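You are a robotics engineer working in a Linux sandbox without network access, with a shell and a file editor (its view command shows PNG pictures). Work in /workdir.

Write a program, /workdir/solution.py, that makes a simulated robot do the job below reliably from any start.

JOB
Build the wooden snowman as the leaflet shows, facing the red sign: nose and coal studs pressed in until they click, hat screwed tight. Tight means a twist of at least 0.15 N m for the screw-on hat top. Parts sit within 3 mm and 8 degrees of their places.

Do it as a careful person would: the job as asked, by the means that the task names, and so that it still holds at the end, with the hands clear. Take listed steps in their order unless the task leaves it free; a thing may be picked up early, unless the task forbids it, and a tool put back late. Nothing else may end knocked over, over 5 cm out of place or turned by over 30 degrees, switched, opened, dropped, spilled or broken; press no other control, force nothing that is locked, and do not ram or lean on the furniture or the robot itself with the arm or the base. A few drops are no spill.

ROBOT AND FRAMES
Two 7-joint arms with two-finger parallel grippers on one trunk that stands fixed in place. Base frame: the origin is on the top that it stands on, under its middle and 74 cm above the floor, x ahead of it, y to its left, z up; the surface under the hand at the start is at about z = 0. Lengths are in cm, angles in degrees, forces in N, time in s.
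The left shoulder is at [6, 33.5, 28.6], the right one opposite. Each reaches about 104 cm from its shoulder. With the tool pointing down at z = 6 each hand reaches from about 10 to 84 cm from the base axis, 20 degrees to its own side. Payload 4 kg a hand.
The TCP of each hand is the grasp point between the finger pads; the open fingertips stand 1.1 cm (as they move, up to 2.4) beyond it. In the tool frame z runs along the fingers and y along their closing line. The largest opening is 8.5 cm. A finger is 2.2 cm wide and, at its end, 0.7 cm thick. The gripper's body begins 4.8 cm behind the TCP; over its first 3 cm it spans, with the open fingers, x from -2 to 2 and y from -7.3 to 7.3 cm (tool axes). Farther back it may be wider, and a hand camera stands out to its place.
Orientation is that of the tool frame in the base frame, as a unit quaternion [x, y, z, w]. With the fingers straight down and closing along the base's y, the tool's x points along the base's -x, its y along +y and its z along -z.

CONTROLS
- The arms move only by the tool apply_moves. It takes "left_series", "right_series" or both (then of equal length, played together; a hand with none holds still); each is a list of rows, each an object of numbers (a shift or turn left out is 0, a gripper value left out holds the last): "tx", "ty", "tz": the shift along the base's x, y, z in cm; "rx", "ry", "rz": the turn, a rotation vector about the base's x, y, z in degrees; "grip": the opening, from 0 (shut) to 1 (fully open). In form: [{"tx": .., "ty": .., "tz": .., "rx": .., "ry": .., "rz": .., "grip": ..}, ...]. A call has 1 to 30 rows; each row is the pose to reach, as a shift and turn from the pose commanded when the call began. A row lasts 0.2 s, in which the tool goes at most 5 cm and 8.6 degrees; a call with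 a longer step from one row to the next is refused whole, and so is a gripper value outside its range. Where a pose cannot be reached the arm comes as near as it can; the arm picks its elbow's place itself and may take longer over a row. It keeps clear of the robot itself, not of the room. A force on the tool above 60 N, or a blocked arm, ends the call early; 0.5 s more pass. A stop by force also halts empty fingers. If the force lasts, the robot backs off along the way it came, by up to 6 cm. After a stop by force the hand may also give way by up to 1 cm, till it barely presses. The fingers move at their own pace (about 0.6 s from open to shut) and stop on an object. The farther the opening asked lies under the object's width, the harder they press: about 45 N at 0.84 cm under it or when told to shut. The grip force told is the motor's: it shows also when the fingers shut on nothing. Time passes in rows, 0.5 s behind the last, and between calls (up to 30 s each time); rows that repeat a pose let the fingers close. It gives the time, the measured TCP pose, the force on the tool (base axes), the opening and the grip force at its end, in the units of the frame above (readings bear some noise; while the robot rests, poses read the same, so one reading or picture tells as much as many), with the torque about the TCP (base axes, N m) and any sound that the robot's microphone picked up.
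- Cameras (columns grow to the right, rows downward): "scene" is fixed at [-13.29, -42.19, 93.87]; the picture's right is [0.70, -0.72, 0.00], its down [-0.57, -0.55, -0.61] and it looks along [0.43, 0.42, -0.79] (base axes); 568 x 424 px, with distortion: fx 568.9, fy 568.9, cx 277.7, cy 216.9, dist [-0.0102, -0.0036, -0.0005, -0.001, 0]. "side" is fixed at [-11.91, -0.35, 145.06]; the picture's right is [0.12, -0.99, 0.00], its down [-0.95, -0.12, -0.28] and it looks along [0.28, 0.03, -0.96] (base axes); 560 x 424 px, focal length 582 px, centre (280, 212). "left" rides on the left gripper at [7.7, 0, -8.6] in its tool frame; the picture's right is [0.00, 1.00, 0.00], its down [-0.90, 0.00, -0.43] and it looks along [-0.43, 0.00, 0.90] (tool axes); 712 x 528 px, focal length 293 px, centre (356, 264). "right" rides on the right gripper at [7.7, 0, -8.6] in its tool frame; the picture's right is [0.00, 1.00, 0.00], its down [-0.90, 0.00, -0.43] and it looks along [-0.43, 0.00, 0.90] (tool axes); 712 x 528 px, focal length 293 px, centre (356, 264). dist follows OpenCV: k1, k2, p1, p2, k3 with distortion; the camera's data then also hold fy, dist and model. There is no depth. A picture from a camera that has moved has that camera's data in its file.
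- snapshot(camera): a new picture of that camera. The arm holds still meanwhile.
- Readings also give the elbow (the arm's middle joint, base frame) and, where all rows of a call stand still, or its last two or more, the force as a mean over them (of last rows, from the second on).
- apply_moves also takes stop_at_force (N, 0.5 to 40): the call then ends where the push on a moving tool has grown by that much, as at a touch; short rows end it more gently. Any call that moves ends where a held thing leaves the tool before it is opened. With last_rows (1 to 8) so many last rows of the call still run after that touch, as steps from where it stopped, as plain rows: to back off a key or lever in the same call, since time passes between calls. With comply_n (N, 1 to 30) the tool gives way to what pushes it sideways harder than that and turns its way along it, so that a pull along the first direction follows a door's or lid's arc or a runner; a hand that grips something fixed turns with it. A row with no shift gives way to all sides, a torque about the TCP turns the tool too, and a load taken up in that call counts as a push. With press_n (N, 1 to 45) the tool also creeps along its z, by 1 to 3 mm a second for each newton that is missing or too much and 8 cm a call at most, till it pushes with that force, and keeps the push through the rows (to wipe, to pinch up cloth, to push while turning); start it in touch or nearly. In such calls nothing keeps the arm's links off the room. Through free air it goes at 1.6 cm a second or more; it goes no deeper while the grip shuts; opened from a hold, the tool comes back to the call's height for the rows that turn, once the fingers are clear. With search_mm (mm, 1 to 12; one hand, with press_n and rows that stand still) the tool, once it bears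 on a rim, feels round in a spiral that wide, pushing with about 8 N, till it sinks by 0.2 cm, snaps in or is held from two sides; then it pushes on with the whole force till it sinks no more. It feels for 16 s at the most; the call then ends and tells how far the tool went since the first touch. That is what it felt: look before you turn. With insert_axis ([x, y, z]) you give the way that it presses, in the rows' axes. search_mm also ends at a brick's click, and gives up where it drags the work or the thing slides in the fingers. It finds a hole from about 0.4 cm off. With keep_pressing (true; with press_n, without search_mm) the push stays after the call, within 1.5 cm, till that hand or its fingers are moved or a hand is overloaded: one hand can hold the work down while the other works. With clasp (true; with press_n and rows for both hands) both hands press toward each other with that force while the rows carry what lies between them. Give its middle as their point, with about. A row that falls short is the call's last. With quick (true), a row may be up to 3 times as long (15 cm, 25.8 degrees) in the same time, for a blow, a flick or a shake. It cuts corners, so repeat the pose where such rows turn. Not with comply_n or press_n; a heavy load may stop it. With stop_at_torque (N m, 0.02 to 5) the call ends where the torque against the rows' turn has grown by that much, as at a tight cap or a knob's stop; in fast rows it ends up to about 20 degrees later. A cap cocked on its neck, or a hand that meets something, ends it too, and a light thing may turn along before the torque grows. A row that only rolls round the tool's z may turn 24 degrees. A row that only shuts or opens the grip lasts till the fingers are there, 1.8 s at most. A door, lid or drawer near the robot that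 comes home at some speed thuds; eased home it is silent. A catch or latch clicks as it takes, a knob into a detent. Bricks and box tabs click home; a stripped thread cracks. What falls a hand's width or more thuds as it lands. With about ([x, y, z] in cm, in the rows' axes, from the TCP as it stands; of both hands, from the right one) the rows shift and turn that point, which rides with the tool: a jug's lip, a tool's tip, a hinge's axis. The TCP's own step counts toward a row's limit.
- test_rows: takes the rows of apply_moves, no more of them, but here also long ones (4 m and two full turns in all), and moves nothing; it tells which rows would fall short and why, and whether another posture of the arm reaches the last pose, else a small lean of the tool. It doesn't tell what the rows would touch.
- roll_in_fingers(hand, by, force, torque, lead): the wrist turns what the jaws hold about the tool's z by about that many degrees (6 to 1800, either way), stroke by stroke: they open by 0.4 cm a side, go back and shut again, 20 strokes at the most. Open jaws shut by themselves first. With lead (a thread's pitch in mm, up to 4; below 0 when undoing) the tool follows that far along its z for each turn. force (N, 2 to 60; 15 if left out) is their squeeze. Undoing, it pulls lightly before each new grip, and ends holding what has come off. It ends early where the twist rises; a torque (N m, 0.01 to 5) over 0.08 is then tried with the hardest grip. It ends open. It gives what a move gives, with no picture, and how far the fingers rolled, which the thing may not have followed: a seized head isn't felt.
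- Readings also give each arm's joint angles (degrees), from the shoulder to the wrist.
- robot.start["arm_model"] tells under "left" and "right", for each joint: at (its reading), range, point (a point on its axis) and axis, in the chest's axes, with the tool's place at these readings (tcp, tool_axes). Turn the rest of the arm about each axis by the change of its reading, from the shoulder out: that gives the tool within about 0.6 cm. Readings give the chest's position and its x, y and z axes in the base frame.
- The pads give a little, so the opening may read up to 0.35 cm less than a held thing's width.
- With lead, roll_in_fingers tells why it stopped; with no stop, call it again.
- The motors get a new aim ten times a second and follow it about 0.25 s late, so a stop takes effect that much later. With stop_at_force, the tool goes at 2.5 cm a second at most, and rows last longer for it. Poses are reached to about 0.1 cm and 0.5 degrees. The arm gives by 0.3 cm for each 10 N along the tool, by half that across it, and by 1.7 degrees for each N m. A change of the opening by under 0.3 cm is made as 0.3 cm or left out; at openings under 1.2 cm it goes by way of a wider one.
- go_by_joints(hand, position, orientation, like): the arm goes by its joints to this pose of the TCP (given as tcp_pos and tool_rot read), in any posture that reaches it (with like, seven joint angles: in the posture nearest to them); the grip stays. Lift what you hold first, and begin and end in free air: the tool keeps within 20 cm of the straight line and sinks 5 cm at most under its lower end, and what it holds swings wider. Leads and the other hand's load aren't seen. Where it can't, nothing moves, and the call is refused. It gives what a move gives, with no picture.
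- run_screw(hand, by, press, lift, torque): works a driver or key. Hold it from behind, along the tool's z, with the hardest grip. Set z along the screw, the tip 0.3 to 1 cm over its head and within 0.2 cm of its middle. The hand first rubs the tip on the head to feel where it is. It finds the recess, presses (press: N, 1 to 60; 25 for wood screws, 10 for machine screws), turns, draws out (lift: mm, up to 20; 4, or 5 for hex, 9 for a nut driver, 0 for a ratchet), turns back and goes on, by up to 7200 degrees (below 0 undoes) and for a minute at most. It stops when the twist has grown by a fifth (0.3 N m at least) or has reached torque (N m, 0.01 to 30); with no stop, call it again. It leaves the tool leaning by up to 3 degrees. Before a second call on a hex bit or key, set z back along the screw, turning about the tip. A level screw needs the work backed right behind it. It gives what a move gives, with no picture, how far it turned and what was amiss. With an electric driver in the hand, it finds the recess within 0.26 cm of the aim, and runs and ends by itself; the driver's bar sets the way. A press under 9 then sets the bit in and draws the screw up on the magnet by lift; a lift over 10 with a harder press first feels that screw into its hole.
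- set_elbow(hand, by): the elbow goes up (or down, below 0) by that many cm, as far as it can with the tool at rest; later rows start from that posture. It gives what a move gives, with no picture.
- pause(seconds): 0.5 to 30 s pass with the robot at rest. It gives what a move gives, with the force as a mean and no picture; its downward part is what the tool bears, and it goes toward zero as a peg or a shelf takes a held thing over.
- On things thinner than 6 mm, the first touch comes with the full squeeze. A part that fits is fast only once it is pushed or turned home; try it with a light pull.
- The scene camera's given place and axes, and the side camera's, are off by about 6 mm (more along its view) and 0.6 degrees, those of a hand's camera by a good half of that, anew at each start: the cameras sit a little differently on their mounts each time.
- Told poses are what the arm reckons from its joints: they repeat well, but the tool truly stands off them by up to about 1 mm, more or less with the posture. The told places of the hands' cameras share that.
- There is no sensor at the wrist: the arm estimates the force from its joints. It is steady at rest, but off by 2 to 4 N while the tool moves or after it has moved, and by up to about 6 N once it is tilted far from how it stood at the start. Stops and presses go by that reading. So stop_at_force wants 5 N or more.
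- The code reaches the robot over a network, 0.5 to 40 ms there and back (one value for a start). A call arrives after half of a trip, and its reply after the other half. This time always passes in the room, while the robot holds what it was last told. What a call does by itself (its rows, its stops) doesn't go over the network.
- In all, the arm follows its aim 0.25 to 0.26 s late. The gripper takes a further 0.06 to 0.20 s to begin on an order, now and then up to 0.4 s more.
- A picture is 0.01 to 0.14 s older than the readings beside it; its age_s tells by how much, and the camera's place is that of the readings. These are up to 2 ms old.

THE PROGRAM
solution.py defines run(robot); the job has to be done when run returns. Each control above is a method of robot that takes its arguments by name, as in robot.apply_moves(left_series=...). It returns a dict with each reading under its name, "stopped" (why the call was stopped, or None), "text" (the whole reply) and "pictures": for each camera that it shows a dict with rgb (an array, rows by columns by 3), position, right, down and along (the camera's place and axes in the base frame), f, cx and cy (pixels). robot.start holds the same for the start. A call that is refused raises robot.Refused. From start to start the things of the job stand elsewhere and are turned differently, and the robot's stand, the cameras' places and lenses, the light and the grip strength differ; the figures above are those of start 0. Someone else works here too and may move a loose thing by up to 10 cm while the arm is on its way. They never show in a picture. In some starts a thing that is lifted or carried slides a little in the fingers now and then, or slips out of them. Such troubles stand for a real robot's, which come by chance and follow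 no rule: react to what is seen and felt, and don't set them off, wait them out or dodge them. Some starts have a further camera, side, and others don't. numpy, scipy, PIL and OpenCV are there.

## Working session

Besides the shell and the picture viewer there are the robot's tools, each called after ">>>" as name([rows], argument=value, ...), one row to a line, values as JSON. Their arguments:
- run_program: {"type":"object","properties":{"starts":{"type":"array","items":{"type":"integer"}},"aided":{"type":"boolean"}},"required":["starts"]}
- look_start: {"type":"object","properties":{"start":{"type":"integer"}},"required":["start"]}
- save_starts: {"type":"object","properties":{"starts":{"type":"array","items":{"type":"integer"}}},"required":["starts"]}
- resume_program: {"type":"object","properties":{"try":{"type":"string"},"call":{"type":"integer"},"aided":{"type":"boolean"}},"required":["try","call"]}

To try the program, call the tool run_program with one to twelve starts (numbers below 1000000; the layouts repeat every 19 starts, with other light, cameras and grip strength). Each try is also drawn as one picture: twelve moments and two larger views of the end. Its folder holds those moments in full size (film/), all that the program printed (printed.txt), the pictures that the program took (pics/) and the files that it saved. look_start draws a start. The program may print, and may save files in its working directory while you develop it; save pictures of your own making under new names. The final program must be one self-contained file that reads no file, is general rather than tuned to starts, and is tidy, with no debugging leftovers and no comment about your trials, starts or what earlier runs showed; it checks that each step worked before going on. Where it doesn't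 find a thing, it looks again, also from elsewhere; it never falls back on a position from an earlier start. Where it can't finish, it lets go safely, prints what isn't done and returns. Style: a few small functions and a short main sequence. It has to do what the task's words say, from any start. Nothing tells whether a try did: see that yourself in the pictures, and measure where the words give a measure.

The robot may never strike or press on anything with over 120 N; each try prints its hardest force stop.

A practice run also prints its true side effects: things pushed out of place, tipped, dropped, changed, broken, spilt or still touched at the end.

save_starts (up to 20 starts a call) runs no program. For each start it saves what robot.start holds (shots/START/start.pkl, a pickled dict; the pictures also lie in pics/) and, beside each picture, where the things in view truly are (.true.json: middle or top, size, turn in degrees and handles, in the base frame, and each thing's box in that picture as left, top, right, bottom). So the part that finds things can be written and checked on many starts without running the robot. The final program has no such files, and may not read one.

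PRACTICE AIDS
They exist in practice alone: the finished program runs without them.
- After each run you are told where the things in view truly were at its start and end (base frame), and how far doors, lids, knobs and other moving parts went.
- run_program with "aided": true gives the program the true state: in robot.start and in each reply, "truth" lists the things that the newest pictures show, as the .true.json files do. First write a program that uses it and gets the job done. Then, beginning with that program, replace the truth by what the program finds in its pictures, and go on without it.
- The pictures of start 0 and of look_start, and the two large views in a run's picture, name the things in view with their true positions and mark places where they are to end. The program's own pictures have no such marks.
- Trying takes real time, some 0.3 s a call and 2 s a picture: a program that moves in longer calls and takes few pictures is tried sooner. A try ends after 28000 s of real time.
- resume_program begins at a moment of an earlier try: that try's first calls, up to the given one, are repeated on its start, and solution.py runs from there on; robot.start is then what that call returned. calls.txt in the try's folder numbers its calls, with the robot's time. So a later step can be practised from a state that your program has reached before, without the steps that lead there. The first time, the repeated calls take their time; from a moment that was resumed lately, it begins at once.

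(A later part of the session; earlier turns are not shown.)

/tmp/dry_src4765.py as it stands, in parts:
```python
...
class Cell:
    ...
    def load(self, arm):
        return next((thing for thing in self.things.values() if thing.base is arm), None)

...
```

```bash
cd /workdir; cat src/f_2find.py src/f_3eyes.py
```

```text
# ---------------------------------------------------------------- finding things

COMPASS = ring(1, 0, 12)[:, :2].T
ALONG = np.array([[.17], [.5], [.83]])
Find = namedtuple('Find', 'merit pose base', defaults=[None])
CONVINCING = 1.8


def sketch(name, floor):
    """A thing's rough look above a height on its axis: one piece for each colour, the widest first."""
    shape, pieces = SHAPES[kind(name)], []
    for colour in dict.fromkeys(piece.colour for piece in shape if piece.colour in COLOURS):
        points = np.vstack([piece.points for piece in shape if piece.colour == colour])
        points = points[np.unique(np.argmax(points @ np.r_[BEAD, apply(turn(Z, 22), BEAD)].T, axis=0))]
        pieces.append(Piece(colour, np.maximum(points, [-np.inf, -np.inf, floor])))
    return sorted(pieces, key=lambda piece: -np.ptp(piece.points[:, 0]))


def agreement(pictures, pieces, poses, play):
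    """For each pose: how much of its outline has the right colour inside and not outside."""
    seen, right = np.full(len(poses), 1e-6), np.zeros(len(poses))
    for colour, points, _ in pieces:
        points = carried(poses, points)
        middle = (points.max(1) + points.min(1))[:, None, None] / 2
        for picture in pictures:
            extremes = np.argmax(picture.project(points)[0] @ COMPASS, axis=1)
            corners = np.take_along_axis(points, extremes[..., None], 1)[:, :, None]
            sides, sight = np.roll(corners, -1, 1) - corners, picture.eye - middle
            scale, out = picture.focus / norm(sight, axis=-1), np.cross(unit(sight), sides)
            rim, weight, out = corners + ALONG * sides, norm(out, axis=-1) * scale / len(ALONG), unit(out)
            room = ((corners - middle) * out).sum(-1)
            margin = play * np.minimum(room, 6) + 1.1 / scale
            inner, usable = picture.evidence(colour, rim - np.minimum(margin, room)[..., None] * out)
            outer, also = picture.evidence(colour, rim + margin[..., None] * out)
            weight = weight * usable * also
            seen, right = seen + weight.sum((1, 2)), right + (weight * inner * (1 - outer)).sum((1, 2))
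    return (right / seen - 0.25) * seen ** 0.4


def best_guess(judge, guesses, spread, posed):
    """Breeds from the guesses whose poses are judged best, with ever less play."""
    chance = np.random.default_rng(len(guesses))
    for play in np.geomspace(0.45, 0.05, 11):
        merit = judge(posed(guesses), play)
        order = np.argsort(-merit)
        best = Find(merit[order[0]], posed(guesses[order[:1]])[0])
        guesses = np.tile(guesses[np.resize(order, 16)], (10, 1))
        guesses[16:] += chance.normal(0, 2 * play, guesses[16:].shape) * spread
    return best


def ground(cell, places):
    """The height of what a thing would rest on there."""
    level = np.zeros(len(places))
    if 'stand' in cell.things:
        level[norm(places[:, :2] - cell.things['stand'].pose[:2, 3], axis=1) < DISC] = PLATE
    if 'board' in cell.things:
        level[(abs(apply(inv(cell.things['board'].pose), places)[:, :2]) < [10.5, 5.2]).all(1)] = PLATE
    return level


def blobs(pictures, colour, points, size):
    """The indices of the points where the pictures show that colour, but not all round it."""
    def vote(places):
        like, usable = np.swapaxes([picture.evidence(colour, places) for picture in pictures], 0, 1)
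        return (like * usable).sum(0) / (usable.sum(0) + 0.3)
    votes = vote(points)
    likely = np.flatnonzero(votes > 0.3)
    votes = votes[likely] - vote(points[likely, None] + ring(0.9 * size, 0, 6)).mean(1)
    return likely[np.argsort(-votes)[:min((votes > 0.2).sum(), 100)]]


def resting(cell, pictures, name, tilt):
    """The best pose that the pictures offer for a thing that rests at about that tilt."""
    standing_in = kind(name) in ON_BOARD and not tilt
    pieces = sketch(name, SEATS[name].depth if standing_in else 0)
    colour, points, _ = pieces[name == 'brim' and not tilt]
    middle, size = points.mean(0), np.ptp(pieces[0].points[:, 0])

    def posed(guesses):
        poses = turn(Z, guesses[:, 3]) @ turn(Y, guesses[:, 4]) @ shift(-middle)
        return shift(guesses[:, :3] - lowest(name, poses)[:, None] * Z) @ poses

    step = min(0.3 * size, 3)
    places = block(np.arange(-8, 70, step), np.arange(-62, 62, step), 0)
    places[:, 2] = 0.4 if standing_in else ground(cell, places) * (name in SEATS)
    places = places[blobs(pictures, colour, places + apply(posed(np.array([[0, 0, 0, 0, tilt]]))[0], middle), size)]
    lying = tilt % 180 > 0
    yaws = range(-120, -59, 10) if name == 'leaflet' else range(0, 360, 20) if lying or name not in SEATS else [180]
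    guesses = np.array([[*place, yaw, tilt] for place in places for yaw in yaws])
    if not len(guesses):
        return Find(0, None)
    spread = step / 2, step / 2, 0, 10 * (len(yaws) > 1), 4 * lying
    find = best_guess(partial(agreement, pictures, pieces), guesses, spread, posed)
    return find._replace(merit=find.merit * (1.1 if tilt == FALLS.get(kind(name), [0])[0] else 1))


def seated(cell, pictures, name):
    """The best pose that the pictures offer for a part on its rod or in its hole."""
    def posed(guesses):
        return cell.seat(name) @ shift(abs(guesses[:, :1]) * Z) @ turn(X, guesses[:, 1]) @ turn(Y, guesses[:, 2])
    loose = name not in ON_ROD
    judge = partial(agreement, pictures, sketch(name, loose * SEATS[name].depth))
    find = best_guess(judge, block(np.arange(0, 1, 0.2), 0, 0), [0.15, 5 * loose, 5 * loose], posed)
    return find._replace(merit=1.2 * find.merit, base=cell.things[SEATS[name].base])


def locate(cell, pictures, name, handled):
    finds = [resting(cell, pictures, name, tilt) for tilt in FALLS.get(kind(name), [0])]
    if handled and name in SEATS and SEATS[name].base in cell.things:
        finds.append(seated(cell, pictures, name))
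    log('   locate', name, *['%.1f' % f.merit for f in finds])  # DEBUG
    return max(finds, key=lambda find: find.merit)


def darkness(pictures, ball, poses):
    """For each pose of a ball and each of its marks: how plainly a hole shows there; below 0 where none does."""
    marks = SHAPES[ball.name][1:]
    places = carried(poses, np.array([mark.points.mean(0) for mark in marks]))
    outward, total = np.array([mark.facing for mark in marks]) @ poses[:, :3, :3].swapaxes(1, 2), 0
    for picture in pictures:
        pixels, own = picture.showing(ball, places)
        scale = picture.focus / norm(picture.eye - places[0, 0])
        middle, around = (cv2.GaussianBlur(picture.like['hole'], (0, 0), cm * scale) for cm in (0.12, 0.45))
        facing = np.clip(4 * (unit(picture.eye - places) * outward).sum(-1) - 1.2, 0, 1)
        total += own * facing * (sample(middle - around, pixels) - 0.22)
    return total


def orientation(pictures, ball):
    """A ball's pose by its marks, and whether its front hole was seen."""
    half = BALLS[ball.name][1] / 2 * Z

    def posed(guesses):
        first, tilt, last = guesses.T
        return shift(apply(ball.pose, half)) @ turn(Z, first) @ turn(Y, tilt) @ turn(Z, last) @ shift(-half)

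    def best(firsts, tilts, lasts, spread):
        return best_guess(lambda poses, _: darkness(pictures, ball, poses).sum(1), block(firsts, tilts, lasts), spread, posed)

    find, around = best(range(0, 360, 4), 0, 0, [2, 0, 0]), range(0, 360, 10)
    if ball.base is None:
        others = best(range(0, 360, 4), 180, 0, [2, 0, 0]), best(around, range(25, 156, 10), around, [5, 5, 5])
        log('   orient', ball.name, *['%.2f' % f.merit for f in [find, *others]])  # DEBUG
        find = max(find._replace(merit=1.2 * find.merit + 0.15), *others, key=lambda find: find.merit)
    marks = darkness(pictures, ball, find.pose[None])[0]
    log('   marks', marks)  # DEBUG
    return find.pose, marks[0] > 0.12 and (ball.base is not None or marks[1:].sum() > 0.05)


def clutter(cell, pictures):
    """Spheres for the wall behind the leaflet, and for places that show neither bare table nor a known thing."""
    places, seen, bare = block(range(14, 71, 4), range(-72, 73, 4), 0), False, False
    for picture in pictures:
        picture.draw(cell)
        pixels, open_table = picture.showing(None, places[:, None] + ring(1.4, 0, 5))
        seen |= open_table.all(1)
        bare |= (open_table * sample(picture.like['table'], pixels)).max(1) > 0.05
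    taken = places[seen & ~bare]
    wall = apply(cell.things['leaflet'].pose, 18 * Y) if 'leaflet' in cell.things else 48 * X
    return np.r_[np.c_[taken + 4 * Z, np.full(len(taken), 4)], [[*wall + 1000 * X + 30 * Z, 1000]]]
# ---------------------------------------------------------------- keeping track of things

THINGS = ('stand', 'board', 'leaflet', *BALLS, 'brim', 'scarf', 'hat', 'tree', 'broom', 'twig1', 'twig2', 'nose',
          'stud1', 'stud2')
ROUGHNESS = dict(leaflet=.4, board=.05, broom=.08, twig=.06, scarf=.05, tree=.05, brim=.04)


def point_motion(pose, points):
    """How points that ride on a pose move with its six small shifts and turns."""
    axes = pose[:3, :3].T
    swing = np.radians(np.cross(axes, points[:, None] - pose[:3, 3]))
    return np.concatenate([np.broadcast_to(axes, swing.shape), swing], 1)


def nudged(pose, change):
    return pose @ pose_of(change[:3], Rotation.from_rotvec(change[3:], degrees=True).as_matrix())


class Filter:
    """A Kalman filter over the poses of all things, the cameras' mounts and the arms' errors, fed by outlines."""

    def __init__(self, cell):
        self.cell, self.matches = cell, {}
        self.lenses = {arm: Lens(arm) for arm in cell.arms}
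        keys = [*cell.arms, *SIDE, *THINGS]
        self.slots = {key: slice(6 * i, 6 * i + 6) for i, key in enumerate(keys)}
        self.doubt = np.zeros((6 * len(keys), 6 * len(keys)))
        for lens in self.lenses.values():
            self.loosen(lens, lens.pose, (.3, .3, .45, .35, .35, .35))

    def slot(self, node):
        return self.slots[getattr(node, 'name', node)]

    def roll_doubt(self, thing):
        return np.sqrt(abs(np.diag(self.doubt)[self.slot(thing)][5]))

    def reset(self, node):
        self.doubt[self.slot(node)] = self.doubt[:, self.slot(node)] = 0

    def loosen(self, node, frame, spread):
        """Admits that a pose may be off by so many cm and degrees along and about a frame's axes."""
        own = inv(node.pose) @ frame
        spread = np.c_[point_motion(own, np.zeros((1, 3)))[0], np.r_[np.zeros((3, 3)), own[:3, :3].T]].T * spread
        self.doubt[self.slot(node), self.slot(node)] += spread @ spread.T

    def shifts(self, picture, thing, points, out):
        """How far each point moves outward in the picture with each of the unknowns."""
        camera, rows = picture.camera, np.zeros((len(points), len(self.doubt)))
        local = apply(inv(camera), points)
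        across = np.c_[out, -(out * local[:, :2]).sum(1) / local[:, 2]] * picture.focus / local[:, 2:] @ camera[:3, :3].T
        links = [(picture.lens, camera, -1), (picture.arm, picture.tool @ picture.arm.local, -1)]
        while thing is not None:
            links.append((thing, thing.pose, 1))
            thing = thing.base
        for node, pose, sign in links:
            rows[:, self.slot(node)] += sign * np.einsum('nkj,nj->nk', point_motion(pose, points), across)
        return rows

    def measure(self, picture, index, change, share):
        """What one patch's edges tell, as normal equations; the patch as a whole may be a little off or swollen."""
        _, thing, piece, _ = picture.patches[index]
        points, pixels, out = picture.rim(index)
        if len(points) < 4:
            return 0
        rows = self.shifts(picture, thing, points, out)
        unsure = np.sqrt(abs((rows @ self.doubt * rows).sum(1))) * share
        gaps, plain = picture.edges(piece.colour, pixels, out, np.clip(2.5 * unsure, 2, 16))
        trust = plain * (plain > 0.2) / (1 + (gaps / (0.7 + unsure)) ** 2) ** 2
        rough = 0.25 + ROUGHNESS.get(kind(thing.name), 0.02) * picture.focus / norm(points[0] - picture.eye)
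        self.matches.setdefault(thing.name, []).extend((plain > 0.2) & (abs(gaps) < 1 + rough))
        full = np.c_[rows, gaps + rows @ change, 0.7 * rough * out, np.full(len(out), rough)] * np.sqrt(trust)[:, None] / 0.6
        full = full.T @ full
        return full[:-3, :-3] - full[:-3, -3:] @ np.linalg.solve(full[-3:, -3:] + np.eye(3), full[-3:, :-3])

    def refine(self, picture, names=THINGS):
        """Fits the outlines of these things to a picture's edges, and notes which points found their edge."""
        arm, lens, size = picture.arm, picture.lens, len(self.doubt)
        if abs(picture.joints - lens.joints).max() > 12:
            self.reset(arm)
            arm.local, lens.joints = SAME, picture.joints
            self.loosen(arm, arm.pose, (.05, .05, .05, .08, .08, .08))
        change = np.zeros(size)
        picture.draw(self.cell)
        for share in (1, .7, .4, .2, .1):
            self.matches, full = {}, np.zeros((size + 1, size + 1))
            for index, patch in enumerate(picture.patches):
                if patch.thing and patch.thing.name in names:
                    full += self.measure(picture, index, change, share)
            doubt = np.linalg.solve(np.eye(size) + self.doubt @ full[:-1, :-1], self.doubt)
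            step, change = doubt @ full[:-1, -1] - change, doubt @ full[:-1, -1]
            for node in (*self.cell.arms, *self.lenses.values(), *self.cell.things.values()):
                node.local = nudged(node.local, step[self.slot(node)])
            picture.draw(self.cell)
        self.doubt = (doubt + doubt.T) / 2


class Lens(Thing):
    """A hand's camera, with the table's colour as it sees it and the posture of its last picture."""

    def __init__(self, arm):
        super().__init__(arm.hand, arm, MOUNT)
        self.table, self.joints = np.array([130, 165, 140]), np.full(7, np.inf)


class Eyes(Filter):
    """Finds the things, follows them from picture to picture, and notices when one is gone."""

    def __init__(self, cell):
        super().__init__(cell)
        self.pictures, self.lost, self.kit = [], {}, {name: Thing(name, None, SAME) for name in THINGS}

    def put(self, name, base, local, roll_known=True):
        thing = self.cell.things[name] = self.kit[name]
        thing.base, thing.local = base, local
        self.lost.pop(name, None)
        self.reset(thing)
        self.unsettle(thing)
        self.loosen(thing, thing.pose, (0, 0, 0, 0, 0, 40 * (name in BALLS and not roll_known)))

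    def forget(self, name):
        """Notes a thing as lost, with all that is on it."""
        for thing in list(self.cell.things.values()):
            if thing.name == name or thing.rides_on(self.kit[name]):
                self.lost[thing.name] = self.cell.things.pop(thing.name).pose[:3, 3]

    def unsettle(self, thing):
        """Admits that a thing may have moved a little, in the ways that are open to it."""
        pose = thing.pose
        self.loosen(thing, pose, (0, 0, 0, 0, 0, 3 * (thing.name in BALLS or thing.name not in SEATS)))
        if isinstance(thing.base, Arm):
            self.loosen(thing, thing.base.pose @ shift(1.5 * Z), (.2, .02, .2, .5, 2, .5))
        elif thing.base is None:
            lying = abs(pose[2, 2]) < 0.995
            slack = 0.3 if thing.name in SEATS else 0.7
            self.loosen(thing, shift(pose[:3, 3]), (slack, slack, .15 * lying, 0, 0, 5 * lying))
            self.loosen(thing, pose, (0, 0, 0, 3 * lying, 3 * lying, 0))
        elif thing.name in ON_ROD:
            self.loosen(thing, pose, (.02, .02, .3 if thing.name == 'hat' else .03, 0, 0, 0))
        else:
            self.loosen(thing, pose @ shift(0.7 * Z), (.02, .02, .2, 3, 3, 0))

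    def stir(self, *names):
        """Admits that a touch may have moved these things, the stand, and the balls that can still turn on it."""
        turning = [ball for ball in BALLS if self.cell.is_seated(ball) and not self.cell.is_seated('hat')]
        for name, thing in self.cell.things.items():
            if name in ('stand', *turning, *names):
                self.unsettle(thing)

    def is_amiss(self, picture, thing, expected):
        """Whether a thing isn't where it is thought to be; one that is expected there has to fit well."""
        area, own, bare = picture.colouring(thing)
        matches = self.matches.get(thing.name, [])
        unfit = len(matches) > 15 and np.mean(matches) < 0.3
        if expected or unfit or area > 40 and bare > .5: log('     see', thing.name, '*' * expected, '%d %.2f %.2f' % (area, own, bare), len(matches), '%.2f' % np.mean(matches or [0]))  # DEBUG
        if isinstance(thing.base, Arm):
            return False
        if unfit:
            self.unsettle(thing)
        return area > 40 and (bare > 0.7 or expected and (own < 0.35 or unfit))

    def look(self, arm, *expected):
        """Takes a picture and fits all things to it. What is amiss is sought anew, and raises Trouble."""
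        picture = Picture(self.cell, arm, self.lenses[arm])
        self.pictures = self.pictures[-7:] + [picture]
        self.refine(picture)
        amiss = [name for name, thing in self.cell.things.items() if self.is_amiss(picture, thing, name in expected)]
        for name in amiss:
            self.forget(name)
        if amiss:
            self.find(1)
            raise Trouble(f'not where it should be: {", ".join(amiss)}')

    def find(self, count):
        """Seeks what is missing in the last so many pictures, the large things first."""
        pictures = self.pictures[-count:]
        for name in THINGS:
            missing = [rival for rival in (BALLS if name in BALLS else [name]) if rival not in self.cell.things]
            for picture in pictures if missing else ():
                picture.draw(self.cell)
            finds = {rival: locate(self.cell, pictures, rival, self.kit[rival].base is not None) for rival in missing}
            name = max(finds, key=lambda rival: finds[rival].merit, default=None)
            if name and finds[name].merit > CONVINCING:
                _, pose, base = finds[name]
                self.put(name, base, inv(base.pose) @ pose if base else pose, roll_known=False)
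                for picture in sorted(pictures, key=lambda picture: norm(picture.eye - pose[:3, 3])):
                    self.refine(picture, [name])

    def orient(self, ball, count):
        """Finds how a ball is turned from the last so many pictures, and tells whether its front was seen."""
        pose, sure = orientation(self.pictures[-count:], ball)
        if ball.base is None:
            pose = shift((ground(self.cell, pose[None, :3, 3])[0] - lowest(ball.name, pose)) * Z) @ pose
        self.put(ball.name, ball.base, inv(ball.base.pose) @ pose if ball.base else pose, roll_known=sure)
        self.refine(self.pictures[-1], [ball.name])
        return sure
```

```bash
cd /workdir; cat src/g_plan.py
```

```text
# ---------------------------------------------------------------- planning moves

Way = namedtuple('Way', 'value arm index path joints')
ROLLS = turn(Z, np.arange(0, 360, 7.5))
VIEWS = np.concatenate([ROLLS[::2] @ lean(0, tilt) for tilt in range(-90, 60, 15)])
HOVER, LIFT = 8.0, 3.5
SPARE, LOOSE = 1.4, 0.8


def parking(arm):
    pose = shift(10, 62 * SIDE[arm.hand], 38) @ lean(-90 * SIDE[arm.hand], 0)
    return pose, posture(arm.hand, pose, 0, False)[0]


def is_parked(arm):
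    return norm(arm.pose[:3, 3] - parking(arm)[0][:3, 3]) < 2


def approach(tools, way):
    """Straight paths that end at these tool poses and begin that far away."""
    shares = np.linspace(1, 0, min(int(norm(way, axis=-1).max() / 1.2), 8) + 2)
    return shift(shares[:, None] * np.reshape(way, (-1, 1, 3))) @ tools[:, None]


def rate(cell, arm, paths, widths, skip=()):
    """For each path of tool poses: how roomy and easy it is (up to 1; below 0: impossible), and its first posture."""
    spheres = cell.obstacles(arm, skip, planning=True)
    near = spheres[norm(spheres[:, :3] - paths[:, -1, :3, 3].mean(0), axis=1) - spheres[:, 3] < 55]
    merit, joints = np.ones(len(paths)), np.zeros((len(paths), 7))
    for tools in paths.swapaxes(0, 1)[::-1]:
        for width in widths:
            able = merit > 0
            room, height = hand_gaps(tools[able], width, near)
            tips, rest = room[:, :4].min(1), np.minimum(room, height)[:, 4:].min(1)
            clear = (tips > 0.08) & (rest > 0.25) & (height.min(1) > 0.08)
            value = 0.4 * np.minimum(tips / 0.8, 1) + 0.6 * np.minimum(rest / 1.8, 1)
            merit[able] = np.minimum(merit[able], np.where(clear, value, -1))
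    able = merit > 0
    if able.any():
        few = np.unique(np.linspace(0, paths.shape[1] - 1, 4).round().astype(int))
        ease, joints[able] = best_postures(arm.hand, paths[able][:, few], spheres, arm.joints)
        merit[able] = np.where(ease > 0, (merit[able] + ease) / 2, -1)
    return merit, joints


def crossing(cell, arm, tools):
    """The cost of reaching across the table, and past the other arm while that is at work."""
    wrists, other = tools[:, :3] @ [0, 0, -HAND, 1], cell.other(arm)
    cost = 0.005 * np.maximum(-SIDE[arm.hand] * heading((wrists - shoulder(arm.hand)).T) - 45, 0)
    past = SIDE[arm.hand] * (apply(other.pose, -HAND * Z)[1] - wrists[:, 1]) + 25
    return cost + 0.025 * np.maximum(past, 0) * cell.is_busy(other)


def pick_best(cell, arm, paths, merit, joints, costs):
    value = merit - costs - crossing(cell, arm, paths[:, -1]) - 0.07 * is_parked(arm)
    value = value + cell.chance.normal(0, 0.015 + cell.daring, len(merit))
    index = np.argmax(np.where(merit > 0, value, -np.inf))
    return [Way(value[index], arm, index, paths[index], joints[index])] if merit[index] > 0 else []


def best_of(ways):
    return max(ways, key=lambda way: way.value, default=None)


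def best_way(cell, paths, widths, skip=(), costs=0, arms=None):
    """The best arm and path among these; None if none is possible."""
    return best_of([way for arm in arms or cell.arms
                    for way in pick_best(cell, arm, paths, *rate(cell, arm, paths, widths, skip), costs)])


def grips(name, pose, hold, tilt):
    """Tool poses in a part's frame, all round its axis; the first comes from above, its fingertips off the ground."""
    yaw = heading(-pose[2, :2] * np.sign(tilt + 0.1))
    tool = pose @ shift(0, 0, hold.height) @ lean(yaw, tilt)
    spare, side, down = tool[2, 3] - lowest(name, pose) - hold.ledge - 0.13, abs(tool[2, 0]), -tool[2, 2]
    if down < 0.3:
        return None
    edge = PAD if side < 0.05 else np.clip((spare - hold.depth * down) / side, min(spare / (side + down), PAD), PAD)
    depth = min(hold.depth, (spare - edge * side) / down)
    if min(edge, depth) < 0.18:
        return None
    return ROLLS @ inv(pose) @ tool @ shift(np.sign(tool[2, 0]) * (PAD - edge), 0, depth - fingertip(hold.width))


def lift_of(part):
    """The way that a part is lifted: out of its hole, or straight up."""
    return LIFT * (Z if part.base is None else part.pose[:3, 2])


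def plan_transfer(cell, name, goal, way, any_roll, holds):
    """How to take a part so that it can be brought to a goal from that way off: the way to it, the grip, the hold."""
    pose, lift, best, cost = cell.things[name].pose, lift_of(cell.things[name]), None, 0
    for hold, tilt in [(hold, tilt) for hold in holds for tilt in hold.tilts]:
        around = grips(name, pose, hold, tilt)
        if around is None or best and best[0].value > 0.9 - cost:
            continue
        level = abs((pose @ around)[:, 2, 1]) < 0.15
        tools, widths = pose @ around[level], (hold.width, min(hold.width + SPARE, OPEN))
        paths = np.concatenate([approach(tools, -HOVER * tools[:, :3, 2]), approach(tools, lift)[:, ::-1]], 1)
        for arm in cell.arms if level.any() else ():
            merit, joints = rate(cell, arm, paths, widths, [name])
            if merit.max() > 0:
                ends = rate(cell, arm, approach(goal @ around, way), (hold.width, hold.width + LOOSE), [name])[0]
                ends = np.where(ends > 0, np.maximum(ends - crossing(cell, arm, goal @ around), 0.01), -1)
                merit = np.minimum(merit, ends.max() if any_roll else ends[level])
            for found in pick_best(cell, arm, paths, merit, joints, cost):
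                if best is None or found.value > best[0].value:
                    best = found, around[level][found.index], hold
        cost += 0.08 * (best is not None)
    return best


def clearance(cell, arm, spheres, postures):
    """The room that the arm, the hand and its load have in each posture, and where TCP and wrist are."""
    tools, elbow, wrist = forward(arm.hand, postures)
    room, load = np.minimum(*hand_gaps(tools, arm.width, spheres)).min(1), cell.load(arm)
    room = np.minimum(room, arm_gap(arm.hand, tools, elbow, wrist, spheres) + 1)
    if load:
        body = placed(load.local, BODIES[kind(load.name)])
        centres = carried(tools, body[:, :3])
        room = np.minimum(room, (centres[..., 2] - body[:, 3]).min(1))
        for i, part in enumerate(centres):
            near = spheres[norm(spheres[:, :3] - part[0], axis=1) - spheres[:, 3] < 20]
            gaps = norm(part[:, None] - near[:, :3], axis=-1) - near[:, 3] - body[:, 3:]
            room[i] = gaps.min(initial=room[i])
    return room, np.c_[tools[:, :3, 3], wrist / 3]


def between(corners, degrees):
    legs = [np.linspace(a, b, int((abs(b - a) * JOINT_EFFORT).max() / degrees) + 2)[1:]
            for a, b in zip(corners, corners[1:]) if abs(b - a).max() > 0.5]
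    return np.vstack([corners[:1]] + legs)


def displaced(hand, joints, way, back=0):
    """The posture with the tool shifted and drawn back, as far as the arm gets."""
    for share in (1, 0.7, 0.4):
        pose = shift(share * way) @ forward(hand, joints)[0] @ shift(0, 0, -share * back)
        found = nearest_posture(hand, pose, joints) if norm(way) + back else None
        if found is not None and joint_margin(found) > 0:
            return found
    return joints


def arches(cell, arm, ends):
    """Ever higher ways between two postures; with a load, side steps are tried before more height."""
    places = forward(arm.hand, ends)[0][:, :3, 3]
    for height, attempt in product(range(3, 39, 5), range(8 if cell.load(arm) else 2)):
        tops = [displaced(arm.hand, end, max(height - place[2], 0) * Z, cell.chance.uniform(0, 6) * (attempt > 0))
                for end, place in zip(ends, places)]
        middle = np.mean(tops, axis=0)
        aside = forward(arm.hand, np.array(tops))[0][:, :3, 3].mean(0) + cell.chance.normal(0, [11, 11, 2])
        middle = displaced(arm.hand, middle, (aside - forward(arm.hand, middle)[0][:3, 3]) * (attempt > 0))
        yield [ends[0], tops[0], middle, tops[1], ends[1]]


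def grown_way(cell, arm, ends, is_free):
    """A way between two postures, by growing a tree of free moves from either end till they meet."""
    trees = [[ends[0]]], [[ends[1]]]
    for attempt in range(400):
        order = trees[::1 if attempt % 2 else -1]
        target = order[0][cell.chance.integers(len(order[0]))][-1] + cell.chance.normal(0, 6, 7)
        target = displaced(arm.hand, target, cell.chance.normal(0, 10, 3) + 4 * Z, cell.chance.uniform(0, 8))
        tips = []
        for tree in order:
            branch = min(tree, key=lambda branch: abs(branch[-1] - target) @ JOINT_EFFORT)
            line = between([branch[-1], target], 2.5)
            reached = np.cumprod(is_free(line)).sum()
            tips.append(branch + [line[max(reached - 1, 0)]])
            tree += tips[-1:] * int(reached > 2)
            met, target = reached == len(line), tips[-1][-1]
        if met:
            first, last = tips[::1 if attempt % 2 else -1]
            return first + last[-2::-1]
    raise Trouble(f'there is no free way for the {arm.hand} arm')


def route(cell, arm, joints):
    """Postures that lead to these joint angles clear of everything; near both ends the room may be less."""
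    start, spheres = nearest_posture(arm.hand, arm.pose, arm.joints), cell.obstacles(arm)
    ends = np.array([arm.joints if start is None else start, joints])
    rooms, places = clearance(cell, arm, spheres, ends)

    def is_free(postures, wanted=1.2):
        room, where = clearance(cell, arm, spheres, postures)
        needed = np.minimum((rooms + 0.1 * norm(where[:, None] - places, axis=-1)).min(1) - 0.2, wanted)
        return (room > needed) & (joint_margin(postures) > min(joint_margin(ends[0]), -4) - 1)

    for corners in arches(cell, arm, ends):
        if is_free(between(corners, 2.5), 1.8).all():
            return corners
    log('   tree search')  # DEBUG
    corners, short = grown_way(cell, arm, ends, is_free), []
    while corners:
        farthest = next((i for i in range(len(corners) - 1, 1, -1) if is_free(between(corners[:i + 1:i], 2.5)).all()), 1)
        short, corners = short + corners[:1], corners[farthest:]
    return short


def drive(cell, arm, corners):
    """Follows a route in hops, short ones with a load."""
    for joints in between(corners, 20 if cell.load(arm) else 55)[1:]:
        arm.hop(forward(arm.hand, joints)[0], joints)


def park(cell, arm):
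    """Takes an arm out of the way; if the other one bars its way, that one goes first."""
    if is_parked(arm):
        return
    try:
        corners = route(cell, arm, parking(arm)[1])
    except Trouble:
        drive(cell, cell.other(arm), route(cell, cell.other(arm), parking(cell.other(arm))[1]))
        corners = route(cell, arm, parking(arm)[1])
    drive(cell, arm, corners)


def reach(cell, way, width, purpose):
    """Brings an arm to the start of a way, the other one parked, and notes where it will go and how it gets out."""
    if way is None:
        raise Trouble(f'there is no way {purpose}')
    arm, empty = way.arm, cell.load(way.arm) is None
    if not cell.is_busy(cell.other(arm)):
        park(cell, cell.other(arm))
    if empty:
        arm.fingers(min(width, arm.width))
    drive(cell, arm, route(cell, arm, way.joints))
    if norm(arm.pose[:3, 3] - way.path[0, :3, 3]) > 0.5:
        arm.move(way.path[0])
    if empty:
        arm.fingers(width)
    ahead = [nearest_posture(arm.hand, tool, arm.joints) for tool in way.path[[len(way.path) // 2, -1]]]
    arm.way_out, arm.course = (way.path[0, :3, 3], width), [joints for joints in ahead if joints is not None]
    return arm


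def back_out(cell, arm):
    """Opens a hand that carries nothing, and withdraws the way that it came."""
    way_out, arm.way_out, arm.course = arm.way_out, None, []
    if way_out:
        place, width = way_out
        if cell.load(arm) is None:
            arm.fingers(max(width, arm.width))
        if norm(place - arm.pose[:3, 3]) > 0.5:
            arm.step(place - arm.pose[:3, 3], speed=8)


def view(cell, point, directions, distance, arms=None):
    """Brings a free hand to where its camera sees a point from about one of these directions; returns its arm."""
    arms, backs = arms or [arm for arm in cell.arms if not cell.is_busy(arm)], -VIEWS[:, :3, :3] @ SIGHT
    off = np.arccos(np.clip((backs @ unit(np.reshape(directions, (-1, 3))).T).max(1), -1, 1))
    spheres = cell.obstacles(arms[0], planning=True)
    spheres = spheres[norm(spheres[:, :3] - point, axis=1) - spheres[:, 3] < distance]
    hidden = sum((norm(point + far * backs[:, None] - spheres[:, :3], axis=-1) < spheres[:, 3]).any(1)
                 for far in np.geomspace(3.5, distance, 9))
    tools = shift(point) @ VIEWS @ shift(-CAMERA - distance * SIGHT)
    way = best_way(cell, approach(tools, Z / 2), [2, OPEN], costs=1.1 * off ** 2 + 0.2 * hidden, arms=arms)
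    arm = reach(cell, way, way and way.arm.width, 'to look there')
    arm.way_out, arm.course = None, []
    return arm
```

```bash
cd /workdir; cat src/h_job.py
```

```text
# ---------------------------------------------------------------- looking about

def survey(cell):
    """Looks over the whole table from above, each time from other places, and finds what is missing."""
    for arm in sorted(cell.arms, key=is_parked):
        for x, y in ((38, 28), (14, 28), (24, 2)):
            point = [x, y * SIDE[arm.hand], 0] + cell.chance.normal(0, 1 + 60 * cell.daring, 3) * (X + Y)
            cell.eyes.look(view(cell, point, Z - 0.25 * X, 42, [arm]))
    cell.eyes.find(6)
    cell.clutter = clutter(cell, cell.eyes.pictures[-6:])


def search(cell, name):
    """Looks for a thing from two sides where it was last; failing that, everywhere."""
    if name in cell.eyes.lost:
        point = cell.eyes.lost.pop(name) * (X + Y) + 3 * Z
        for side in (1, -1):
            cell.eyes.look(view(cell, point, [-0.4, 0.5 * side, 1], 32))
        cell.eyes.find(2)
    else:
        survey(cell)
    if name not in cell.things:
        raise Trouble(f'the {kind(name)} is not in sight')


def face(cell, name):
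    """Looks at a ball from its front, going round it till the front shows; tells whether it did."""
    ball = cell.things[name]
    front = ball.pose[:3, 0] * (X + Y) if ball.base else -X
    for count, yaw in enumerate((0, 100, -100, 180), 1):
        middle = apply(ball.pose, BALLS[name][1] / 2 * Z)
        cell.eyes.look(view(cell, middle, apply(turn(Z, yaw), front) + (0.55 if ball.base else 0.85) * Z, 21), name)
        if cell.eyes.orient(ball, count):
            return True
    if ball.base:
        raise Trouble(f'the front of the {name} ball is not in sight')
    return False


def inspect(cell, name):
    """Measures the finished snowman anew, from its front and from both sides."""
    cell.eyes.stir(*SEATS)
    for yaw in (-60, 0, 60):
        pose = cell.things[name].pose @ turn(Z, yaw)
        cell.eyes.look(view(cell, apply(pose, 10 * Z), pose[:3, 0] + 0.6 * Z, 27), *SEATS)
    cell.inspected = True


# ---------------------------------------------------------------- taking and putting down

def widths_of(arm):
    return arm.width, arm.width + LOOSE


def close_in(arm, tool, name):
    """Brings open fingers round a part, feeling for what may be in the way."""
    arm.move(tool @ shift(0, 0, (inv(tool) @ arm.pose)[2, 3] + 1))
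    if not arm.move(tool, touch=12):
        raise Trouble(f'something is in the way to the {kind(name)}')
    arm.move(tool)


def take(cell, name, plan):
    """Looks at a part from just before it, grips it and lifts it."""
    (way, grip, hold), part = plan, cell.things[name]
    arm = reach(cell, way, min(hold.width + SPARE, OPEN), f'to the {kind(name)}')
    planned, lift = part.pose @ grip, lift_of(part)
    cell.eyes.look(arm, name)
    if differ(part.pose @ grip, planned, 0.8, 10):
        raise Trouble(f'the {kind(name)} does not lie as it seemed to')
    close_in(arm, part.pose @ grip, name)
    arm.fingers(0)
    if abs(arm.width - hold.width) > 0.4:
        cell.eyes.forget(name)
        raise Trouble(f'the fingers missed the {kind(name)}')
    arm.held_width, arm.way_out, arm.course, arm.attempts = arm.width, None, [], 0
    local = inv(arm.pose) @ part.pose
    cell.fastened.discard(name)
    cell.eyes.put(name, arm, shift(-apply(local, hold.height * Z)[1] * Y) @ local, cell.eyes.roll_doubt(part) < 15)
    arm.step(lift, speed=5)


def free_spots(cell, name):
    """Places on the table with room all round, the handiest first."""
    spots = block(range(16, 42, 3), range(-36, 40, 3), 0)
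    others = [thing.body() for thing in cell.things.values() if thing.name != name]
    spheres = np.vstack([TRUNK, cell.clutter, [[*cell.site[:3, 3], DISC + 4]]] + others)
    spheres = spheres[spheres[:, 2] < 12]
    room = (norm(spots[:, None, :2] - spheres[:, :2], axis=-1) - spheres[:, 3]).min(1)
    merit = np.minimum(room, 9) - 0.06 * norm(spots - cell.things[name].pose[:3, 3], axis=1)
    merit += cell.chance.normal(0, 0.3, len(spots)) - 0.1 * abs(spots[:, 0] - 30) - 0.03 * abs(spots[:, 1])
    return spots[np.argsort(-merit)]


def rests(cell, name):
    """Poses to put a part down in, the better ones first, and whether it may be rolled about its axis there."""
    if name == 'stand':
        yield cell.site @ shift(0.05 * Z), False
        return
    spots = free_spots(cell, name)
    for tilt in RESTS[kind(name)]:
        for attempt, drop in enumerate((0.05, 0.05, 0.05, 0.4, 0.4, 0.9, 0.9)):
            yaw = cell.chance.uniform(0, 360) if tilt else 180
            pose = shift(spots[3 * attempt]) @ turn(Z, yaw) @ turn(Y, tilt) @ shift(0, 0, -HOLDS[kind(name)][0].height)
            yield shift(0, 0, drop - lowest(name, pose)) @ pose, bool(tilt or attempt or name not in BALLS)


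def put_down(cell, name):
    part = cell.things[name]
    arm = part.base
    for goal, any_roll in rests(cell, name):
        tools = goal @ (ROLLS if any_roll else ROLLS[:1]) @ inv(part.local)
        way = best_way(cell, approach(tools, LIFT * Z), widths_of(arm), arms=[arm])
        if way:
            break
    reach(cell, way, widths_of(arm)[1], f'to put the {kind(name)} down')
    arm.move(way.path[-1], touch=7)
    cell.eyes.put(name, None, shift(0, 0, -lowest(name, part.pose)) @ part.pose, roll_known=False)
    back_out(cell, arm)
    cell.eyes.look(view(cell, part.pose[:3, 3], Z - 0.4 * X, 32 if name == 'stand' else 22), name)


def set_aside(cell, name):
    """Moves a part to where it's out of the way or easier to take."""
    for goal, any_roll in rests(cell, name):
        plan = plan_transfer(cell, name, goal, LIFT * Z, any_roll, HOLDS[kind(name)])
        if plan:
            take(cell, name, plan)
            return put_down(cell, name)
    raise Trouble(f'the {kind(name)} cannot be gripped')


# ---------------------------------------------------------------- building

def in_the_way(cell, site):
    """The loose parts that lie where the stand and the hands need room."""
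    return [name for name, thing in cell.things.items() if name in SEATS and thing.base is None
            and (norm(thing.body()[:, :2] - site[:2, 3], axis=1) < DISC + 2 + thing.body()[:, 2]).any()]


def choose_site(cell, name):
    """Settles where the stand is to be: facing the robot, with room for a hand on either side."""
    fixed = np.vstack([cell.clutter] + [thing.body() for thing in cell.things.values() if thing.name not in (name, *SEATS)])

    def merit(site):
        room = (norm(fixed[:, :2] - site[:2, 3], axis=1) - fixed[:, 3]).min() - DISC
        return min(room, 5) - len(in_the_way(cell, site)) - abs(site[:2, 3] - [33, 13]) @ [0.3, 0.1]

    cell.site = max(shift(block(range(29, 38), range(2, 25), 0)) @ turn(Z, 180), key=merit)


def set_up(cell, name):
    """Clears the stand's site, then moves the stand there."""
    blocking = in_the_way(cell, cell.site)
    set_aside(cell, blocking[0] if blocking else name)


def entry(name):
    """How far from its seat a part starts on its straight way in."""
    return SEATS[name].depth + 2.2


def stop_gap(name):
    """How far from its seat a part's straight way in ends."""
    return 0.25 if name in PUSH_FITS else dict(hat=0.75, tree=0.2).get(name, 0.05)


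def fetch(cell, name):
    """Takes a part so that it can go to its seat; where no grip allows that, it is first laid elsewhere."""
    if cell.eyes.roll_doubt(cell.things[name]) > 15 and name in BALLS and not face(cell, name):
        return set_aside(cell, name)
    seat = cell.seat(name)
    goal, way = seat @ shift(stop_gap(name) * Z), (entry(name) - stop_gap(name)) * seat[:3, 2]
    plan = plan_transfer(cell, name, goal, way, name not in BALLS, HOLDS[kind(name)][:1])
    if plan:
        take(cell, name, plan)
    else:
        set_aside(cell, name)


def line_up(cell, name, aim):
    """Brings a held part just before its rod or hole, watched from the side by the other hand; returns that arm."""
    part, depth, seat = cell.things[name], SEATS[name].depth, cell.seat(name)
    arm, planned = part.base, aim(depth)
    sides = np.outer([1, -1], arm.pose[:3, 1]) + 0.22 * (Z + seat[:3, 2])
    watcher = view(cell, apply(seat, (depth + 1) * Z), sides, 25)
    cell.eyes.unsettle(part)
    for gap in (1.4, 0.6):
        cell.eyes.look(watcher, SEATS[name].base)
        cell.eyes.look(arm)
        if differ(aim(depth), planned, 1.2, 9):
            raise Trouble(f'the {kind(name)} has shifted in the fingers')
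        arm.move(aim(depth + gap), speed=5)
    cell.eyes.look(watcher)
    arm.settle(aim(depth + 0.3))
    return watcher


def slide_in(cell, name, aim):
    """Moves a part that is lined up to its seat. On a rim that takes the push it feels for the way in."""
    part, axis = cell.things[name], cell.seat(name)[:3, 2]
    arm, end = part.base, 0.05 if name in PUSH_FITS else stop_gap(name)
    if not arm.move(aim(max(SEATS[name].depth - 1.4, end)), touch=8) and SEATS[name].base == 'stand' and name != 'hat':
        arm.press(-axis, 8, search_mm=3)
    left = (part.pose[:3, 3] - cell.seat(name)[:3, 3]) @ axis - end
    if left > 0.2 and name != 'hat':
        arm.step(-left * axis, touch=10)
    cell.eyes.stir(name)


def insert(cell, name):
    """Puts a held part on its rod or into its hole, lets go, and sees that it is there."""
    part, seat, end = cell.things[name], SEATS[name], stop_gap(name)
    arm, base, rolls = part.base, cell.things[seat.base], ROLLS[:1] if name in BALLS else ROLLS

    def tool(roll, gap):
        return cell.seat(name) @ shift(gap * Z) @ roll @ inv(part.local)

    way_in = (entry(name) - end) * cell.seat(name)[:3, 2]
    way, arm.attempts = best_way(cell, approach(tool(rolls, end), way_in), widths_of(arm), arms=[arm]), arm.attempts + 1
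    if way is None or arm.attempts > 3:
        return put_down(cell, name)
    reach(cell, way, widths_of(arm)[1], f'to the place of the {kind(name)}')
    watcher = line_up(cell, name, partial(tool, rolls[way.index]))
    slide_in(cell, name, partial(tool, rolls[way.index]))
    cell.eyes.look(watcher)
    offset = inv(cell.seat(name)) @ part.pose
    log('   offset', offset[:3, 3], '%.1f' % angle(offset[:3, 2], Z))  # DEBUG
    if norm(offset[:3, 3]) > end + 0.45:
        raise Trouble(f'the {kind(name)} did not go in')
    if name == 'hat':
        hold_stand(cell, watcher)
        arm.roll(360, TIGHT)
    resting_gap = np.clip(offset[2, 3], 0, 1) * (name in FASTENED)
    cell.eyes.put(name, base, seat.pose @ shift(resting_gap * Z) @ turn(Z, heading(offset[:, 0])))
    back_out(cell, arm)
    back_out(cell, watcher)
    cell.eyes.stir()
    if name != 'hat':
        cell.eyes.look(watcher, name)


def straighten(cell, name):
    """Turns a ball on the rod toward the sign."""
    ball, hold = cell.things[name], HOLDS[name][0]
    back = turn(Z, -np.clip(heading(ball.local[:, 0]), -50, 50))
    around = np.concatenate([shift(hold.height * Z) @ ROLLS[::2] @ lean(0, tilt) for tilt in (0, 42, -57, -70, -85)])
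    around = around @ shift(0, 0, 1 - fingertip(hold.width))
    before, after = ball.pose @ around, ball.pose @ back @ around
    paths = np.concatenate([approach(before, -6 * before[:, :3, 2]), approach(after, -6 * after[:, :3, 2])[:, ::-1]], 1)
    way = best_way(cell, paths, (hold.width, hold.width + SPARE), [name])
    arm = reach(cell, way, hold.width + SPARE, f'to turn the {name} ball')
    cell.eyes.look(arm, name)
    close_in(arm, ball.pose @ around[way.index], name)
    arm.fingers(0)
    arm.move(ball.pose @ back @ around[way.index])
    arm.way_out = way.path[-1, :3, 3], hold.width + SPARE
    cell.eyes.put(name, ball.base, ball.local @ back)
    back_out(cell, arm)
    cell.eyes.stir()


def click_in(cell, name):
    """Pinches a stud or the nose home against the back of its ball."""
    ball = cell.things[SEATS[name].base]
    radius, height = BALLS[ball.name]
    span = 2 * radius + length(name) - SEATS[name].depth
    around = np.array([lean(yaw, tilt) for yaw in (90, -90) for tilt in range(-50, -91, -8)])
    around = shift(span / 2 + 0.1 - radius, 0, height / 2) @ around @ shift(0, 0, 0.9 - fingertip(span))
    tools = ball.pose @ around
    way = best_way(cell, approach(tools, -6 * tools[:, :3, 2]), (span, OPEN), [ball.name, name])
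    arm = reach(cell, way, OPEN, f'to press the {kind(name)} in')
    cell.eyes.look(arm, name)
    close_in(arm, ball.pose @ around[way.index], name)
    for width in (span + 0.1, span - 0.3, 0):
        arm.fingers(width)
        if arm.reply.get('heard'):
            break
    home = arm.reply.get('heard') == 'snap' and arm.width < span + 0.2 or -0.25 < arm.width - span < 0.05
    if home:
        cell.fastened.add(name)
        cell.eyes.put(name, ball, SEATS[name].pose)
    back_out(cell, arm)
    cell.eyes.stir()
    cell.eyes.look(arm, name)
    if not home:
        raise Trouble(f'the {kind(name)} did not click')


def hold_stand(cell, arm):
    """Presses the stand to the table with shut fingers."""
    tools = np.array([turn(Z, yaw) @ shift(5.4, 0, PLATE + 0.4) @ lean(aside, tilt) @ shift(0, 0, -fingertip(0))
                      for yaw in range(30, 360, 30) for aside in (-30, 0, 30) for tilt in (-48, -60)])
    tools = cell.things['stand'].pose @ tools
    tools[:, 2, 3] += PAD * abs(tools[:, 2, 0])
    way = best_way(cell, approach(tools, -4 * tools[:, :3, 2]), [0], arms=[arm])
    reach(cell, way, 0, 'to hold the stand')
    arm.move(way.path[-1], touch=8)
    arm.press(-Z, 20, keep_pressing=True)


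def screw_tight(cell, name):
    """One hand holds the stand while the other screws the hat down."""
    hat, hold = cell.things[name], HOLDS[name][0]
    around = grips(name, hat.pose, hold, 0)
    way = best_way(cell, approach(hat.pose @ around, 5 * Z), (hold.width, hold.width + SPARE), [name])
    arm = reach(cell, way, hold.width + SPARE, 'to the hat')
    hold_stand(cell, cell.other(arm))
    cell.eyes.stir()
    cell.eyes.look(arm, name)
    close_in(arm, hat.pose @ around[way.index], name)
    tight = any(arm.roll(900, TIGHT) for _ in range(4))
    cell.eyes.put(name, hat.base, SEATS[name].pose)
    back_out(cell, arm)
    back_out(cell, cell.other(arm))
    cell.eyes.stir()
    cell.eyes.look(view(cell, hat.pose[:3, 3], 0.3 * Z - X, 22), name)
    if not tight:
        raise Trouble('the hat is not tight')
    cell.fastened.add(name)


# ---------------------------------------------------------------- the job

MOST_STEPS, MOST_SETBACKS = 160, 10


def is_off(part):
    """Whether a seated part is farther from its place than is allowed."""
    offset = part.offset()
    return norm(offset[:3, 3]) > 0.28 or angle(offset[:3, 2], Z) > 7.5


def need(cell, name):
    """The action that a part needs next; None if it is done."""
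    part = cell.things.get(name)
    if part is None:
        return search
    if name == 'stand':
        if cell.site is None:
            return choose_site
        return set_up if part.base or differ(part.pose, cell.site, 1.5, 10) and not cell.is_seated('big') else None
    if not cell.is_seated(name):
        return insert if part.base else fetch
    if name in BALLS and not cell.is_seated('hat'):
        return face if cell.eyes.roll_doubt(part) > 2.5 else straighten if abs(heading(part.local[:, 0])) > 3.5 else None
    if name in FASTENED and (name not in cell.fastened or is_off(part)):
        return screw_tight if name == 'hat' else click_in
    return fetch if name not in ON_ROD and is_off(part) else None


def next_step(cell):
    """The leaflet's next step, unless a hand has to be emptied or something lost has to be found first."""
    steps = [(action, name) for name in ('stand', *SEATS) if (action := need(cell, name))]
    if steps and steps[0][0] is insert:
        return steps[0]
    unload = [(put_down, cell.load(arm).name) for arm in cell.arms if cell.load(arm)]
    seek = [(search, name) for name in THINGS if name not in cell.things and cell.setbacks[name] < 3]
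    return next(iter(unload + seek + steps + [(inspect, 'stand')] * (not cell.inspected)), None)


def let_go(cell):
    """Notes what has slipped out of the fingers, and gets the hands out of tight places."""
    for arm in cell.arms:
        if cell.load(arm) and arm.held_width is None:
            cell.eyes.forget(cell.load(arm).name)
    for arm in cell.arms:
        back_out(cell, arm)


def build(cell):
    """Takes step after step till all is done, or till one part has failed too often."""
    name = 'stand'
    for _ in range(MOST_STEPS):
        try:
            let_go(cell)
            step = next_step(cell)
            if step is None or cell.setbacks[step[1]] >= MOST_SETBACKS:
                return
            action, name = step
            cell.inspected, cell.daring = False, 0.02 * cell.setbacks[name]
            action(cell, name)
        except (Trouble, cell.robot.Refused) as trouble:
            print(f'{name}: {trouble}')
            cell.setbacks[name] += 1
            cell.eyes.stir(name)


def clear_away(cell):
    """Puts down what the hands still hold, and parks both arms."""
    for arm in 4 * cell.arms:
        try:
            let_go(cell)
            if cell.load(arm):
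                put_down(cell, cell.load(arm).name)
            park(cell, arm)
        except (Trouble, cell.robot.Refused) as trouble:
            print(trouble)


def run(robot):
    cell = Cell(robot)
    build(cell)
    clear_away(cell)
    undone = [name for name in ('stand', *SEATS) if need(cell, name)]
    print(f'not done: {", ".join(undone)}' if undone else 'the snowman is built')
```

```bash
cd /workdir; ls runs | tail -8; ls runs/017* | head -30; cat dev/sub.py; python - <<'E'
import pickle,glob
f=sorted(glob.glob('runs/017*/*.pkl'))[3]
d=pickle.load(open(f,'rb'))
print(f, type(d), d.keys() if hasattr(d,'keys') else len(d))
for k,v in d.items():
    if isinstance(v,dict): print(k, list(v.keys()))
E
tail -20 runs/018*9/printed.txt; cat runs/018*9/calls.txt | tail
```

```text
015_start18
016_start18
017_start0
017_start102
017_start105
017_start106
018_start13
018_start9
runs/017_start0:
calls.txt
film
film.png
log.txt
look_001.pkl
look_002.pkl
look_003.pkl
look_004.pkl
look_005.pkl
look_006.pkl
look_007.pkl
look_008.pkl
look_009.pkl
look_010.pkl
look_011.pkl
look_012.pkl
look_013.pkl
look_014.pkl
look_015.pkl
look_016.pkl
look_017.pkl
look_018.pkl
look_019.pkl
look_020.pkl
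look_021.pkl
look_022.pkl
look_023.pkl
look_024.pkl
look_025.pkl
def sub(f, old, new):
    f = '/workdir/src/' + f if '/' not in f else f
    s = open(f).read(); assert old in s, (f, old); open(f, 'w').write(s.replace(old, new, 1))
runs/017_start0/look_004.pkl <class 'dict'> dict_keys(['pic', 'call', 'hand', 'tool', 'width', 'other', 'joints', 'truth', 'before'])
pic ['position', 'right', 'down', 'along', 'f', 'cx', 'cy', 'age_s']
before []
    try: return f(cell, *a, **k)
                ~^^^^^^^^^^^^^^^
  File "solution.py", line 1336, in survey
    cell.eyes.look(view(cell, point, Z - 0.25 * X, 42, [arm]))
    ~~~~~~~~~~~~~~^^^^^^^^^^^^^^^^^^^^^^^^^^^^^^^^^^^^^^^^^^^^
  File "solution.py", line 1819, in spied_look
    try: _look(s, arm, *expected)
         ~~~~~^^^^^^^^^^^^^^^^^^^
  File "solution.py", line 1032, in look
    picture = Picture(self.cell, arm, self.lenses[arm])
  File "solution.py", line 607, in __init__
    each.read(reply)
    ~~~~~~~~~^^^^^^^
  File "solution.py", line 369, in read
    self.reading = pose_of(get('tcp_pos'), Rotation.from_quat(get('tool_rot')).as_matrix())
                           ~~~^^^^^^^^^^^
  File "solution.py", line 367, in get
    return np.array(reply[f'{self.hand}_{reading}'])
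                    ~~~~~^^^^^^^^^^^^^^^^^^^^^^^^^^
KeyError: 'left_tcp_pos'
1 4.7 s go_by_joints
2 9.3 s go_by_joints
3 10.7 s go_by_joints
4 11.9 s go_by_joints
5 11.9 s snapshot
```

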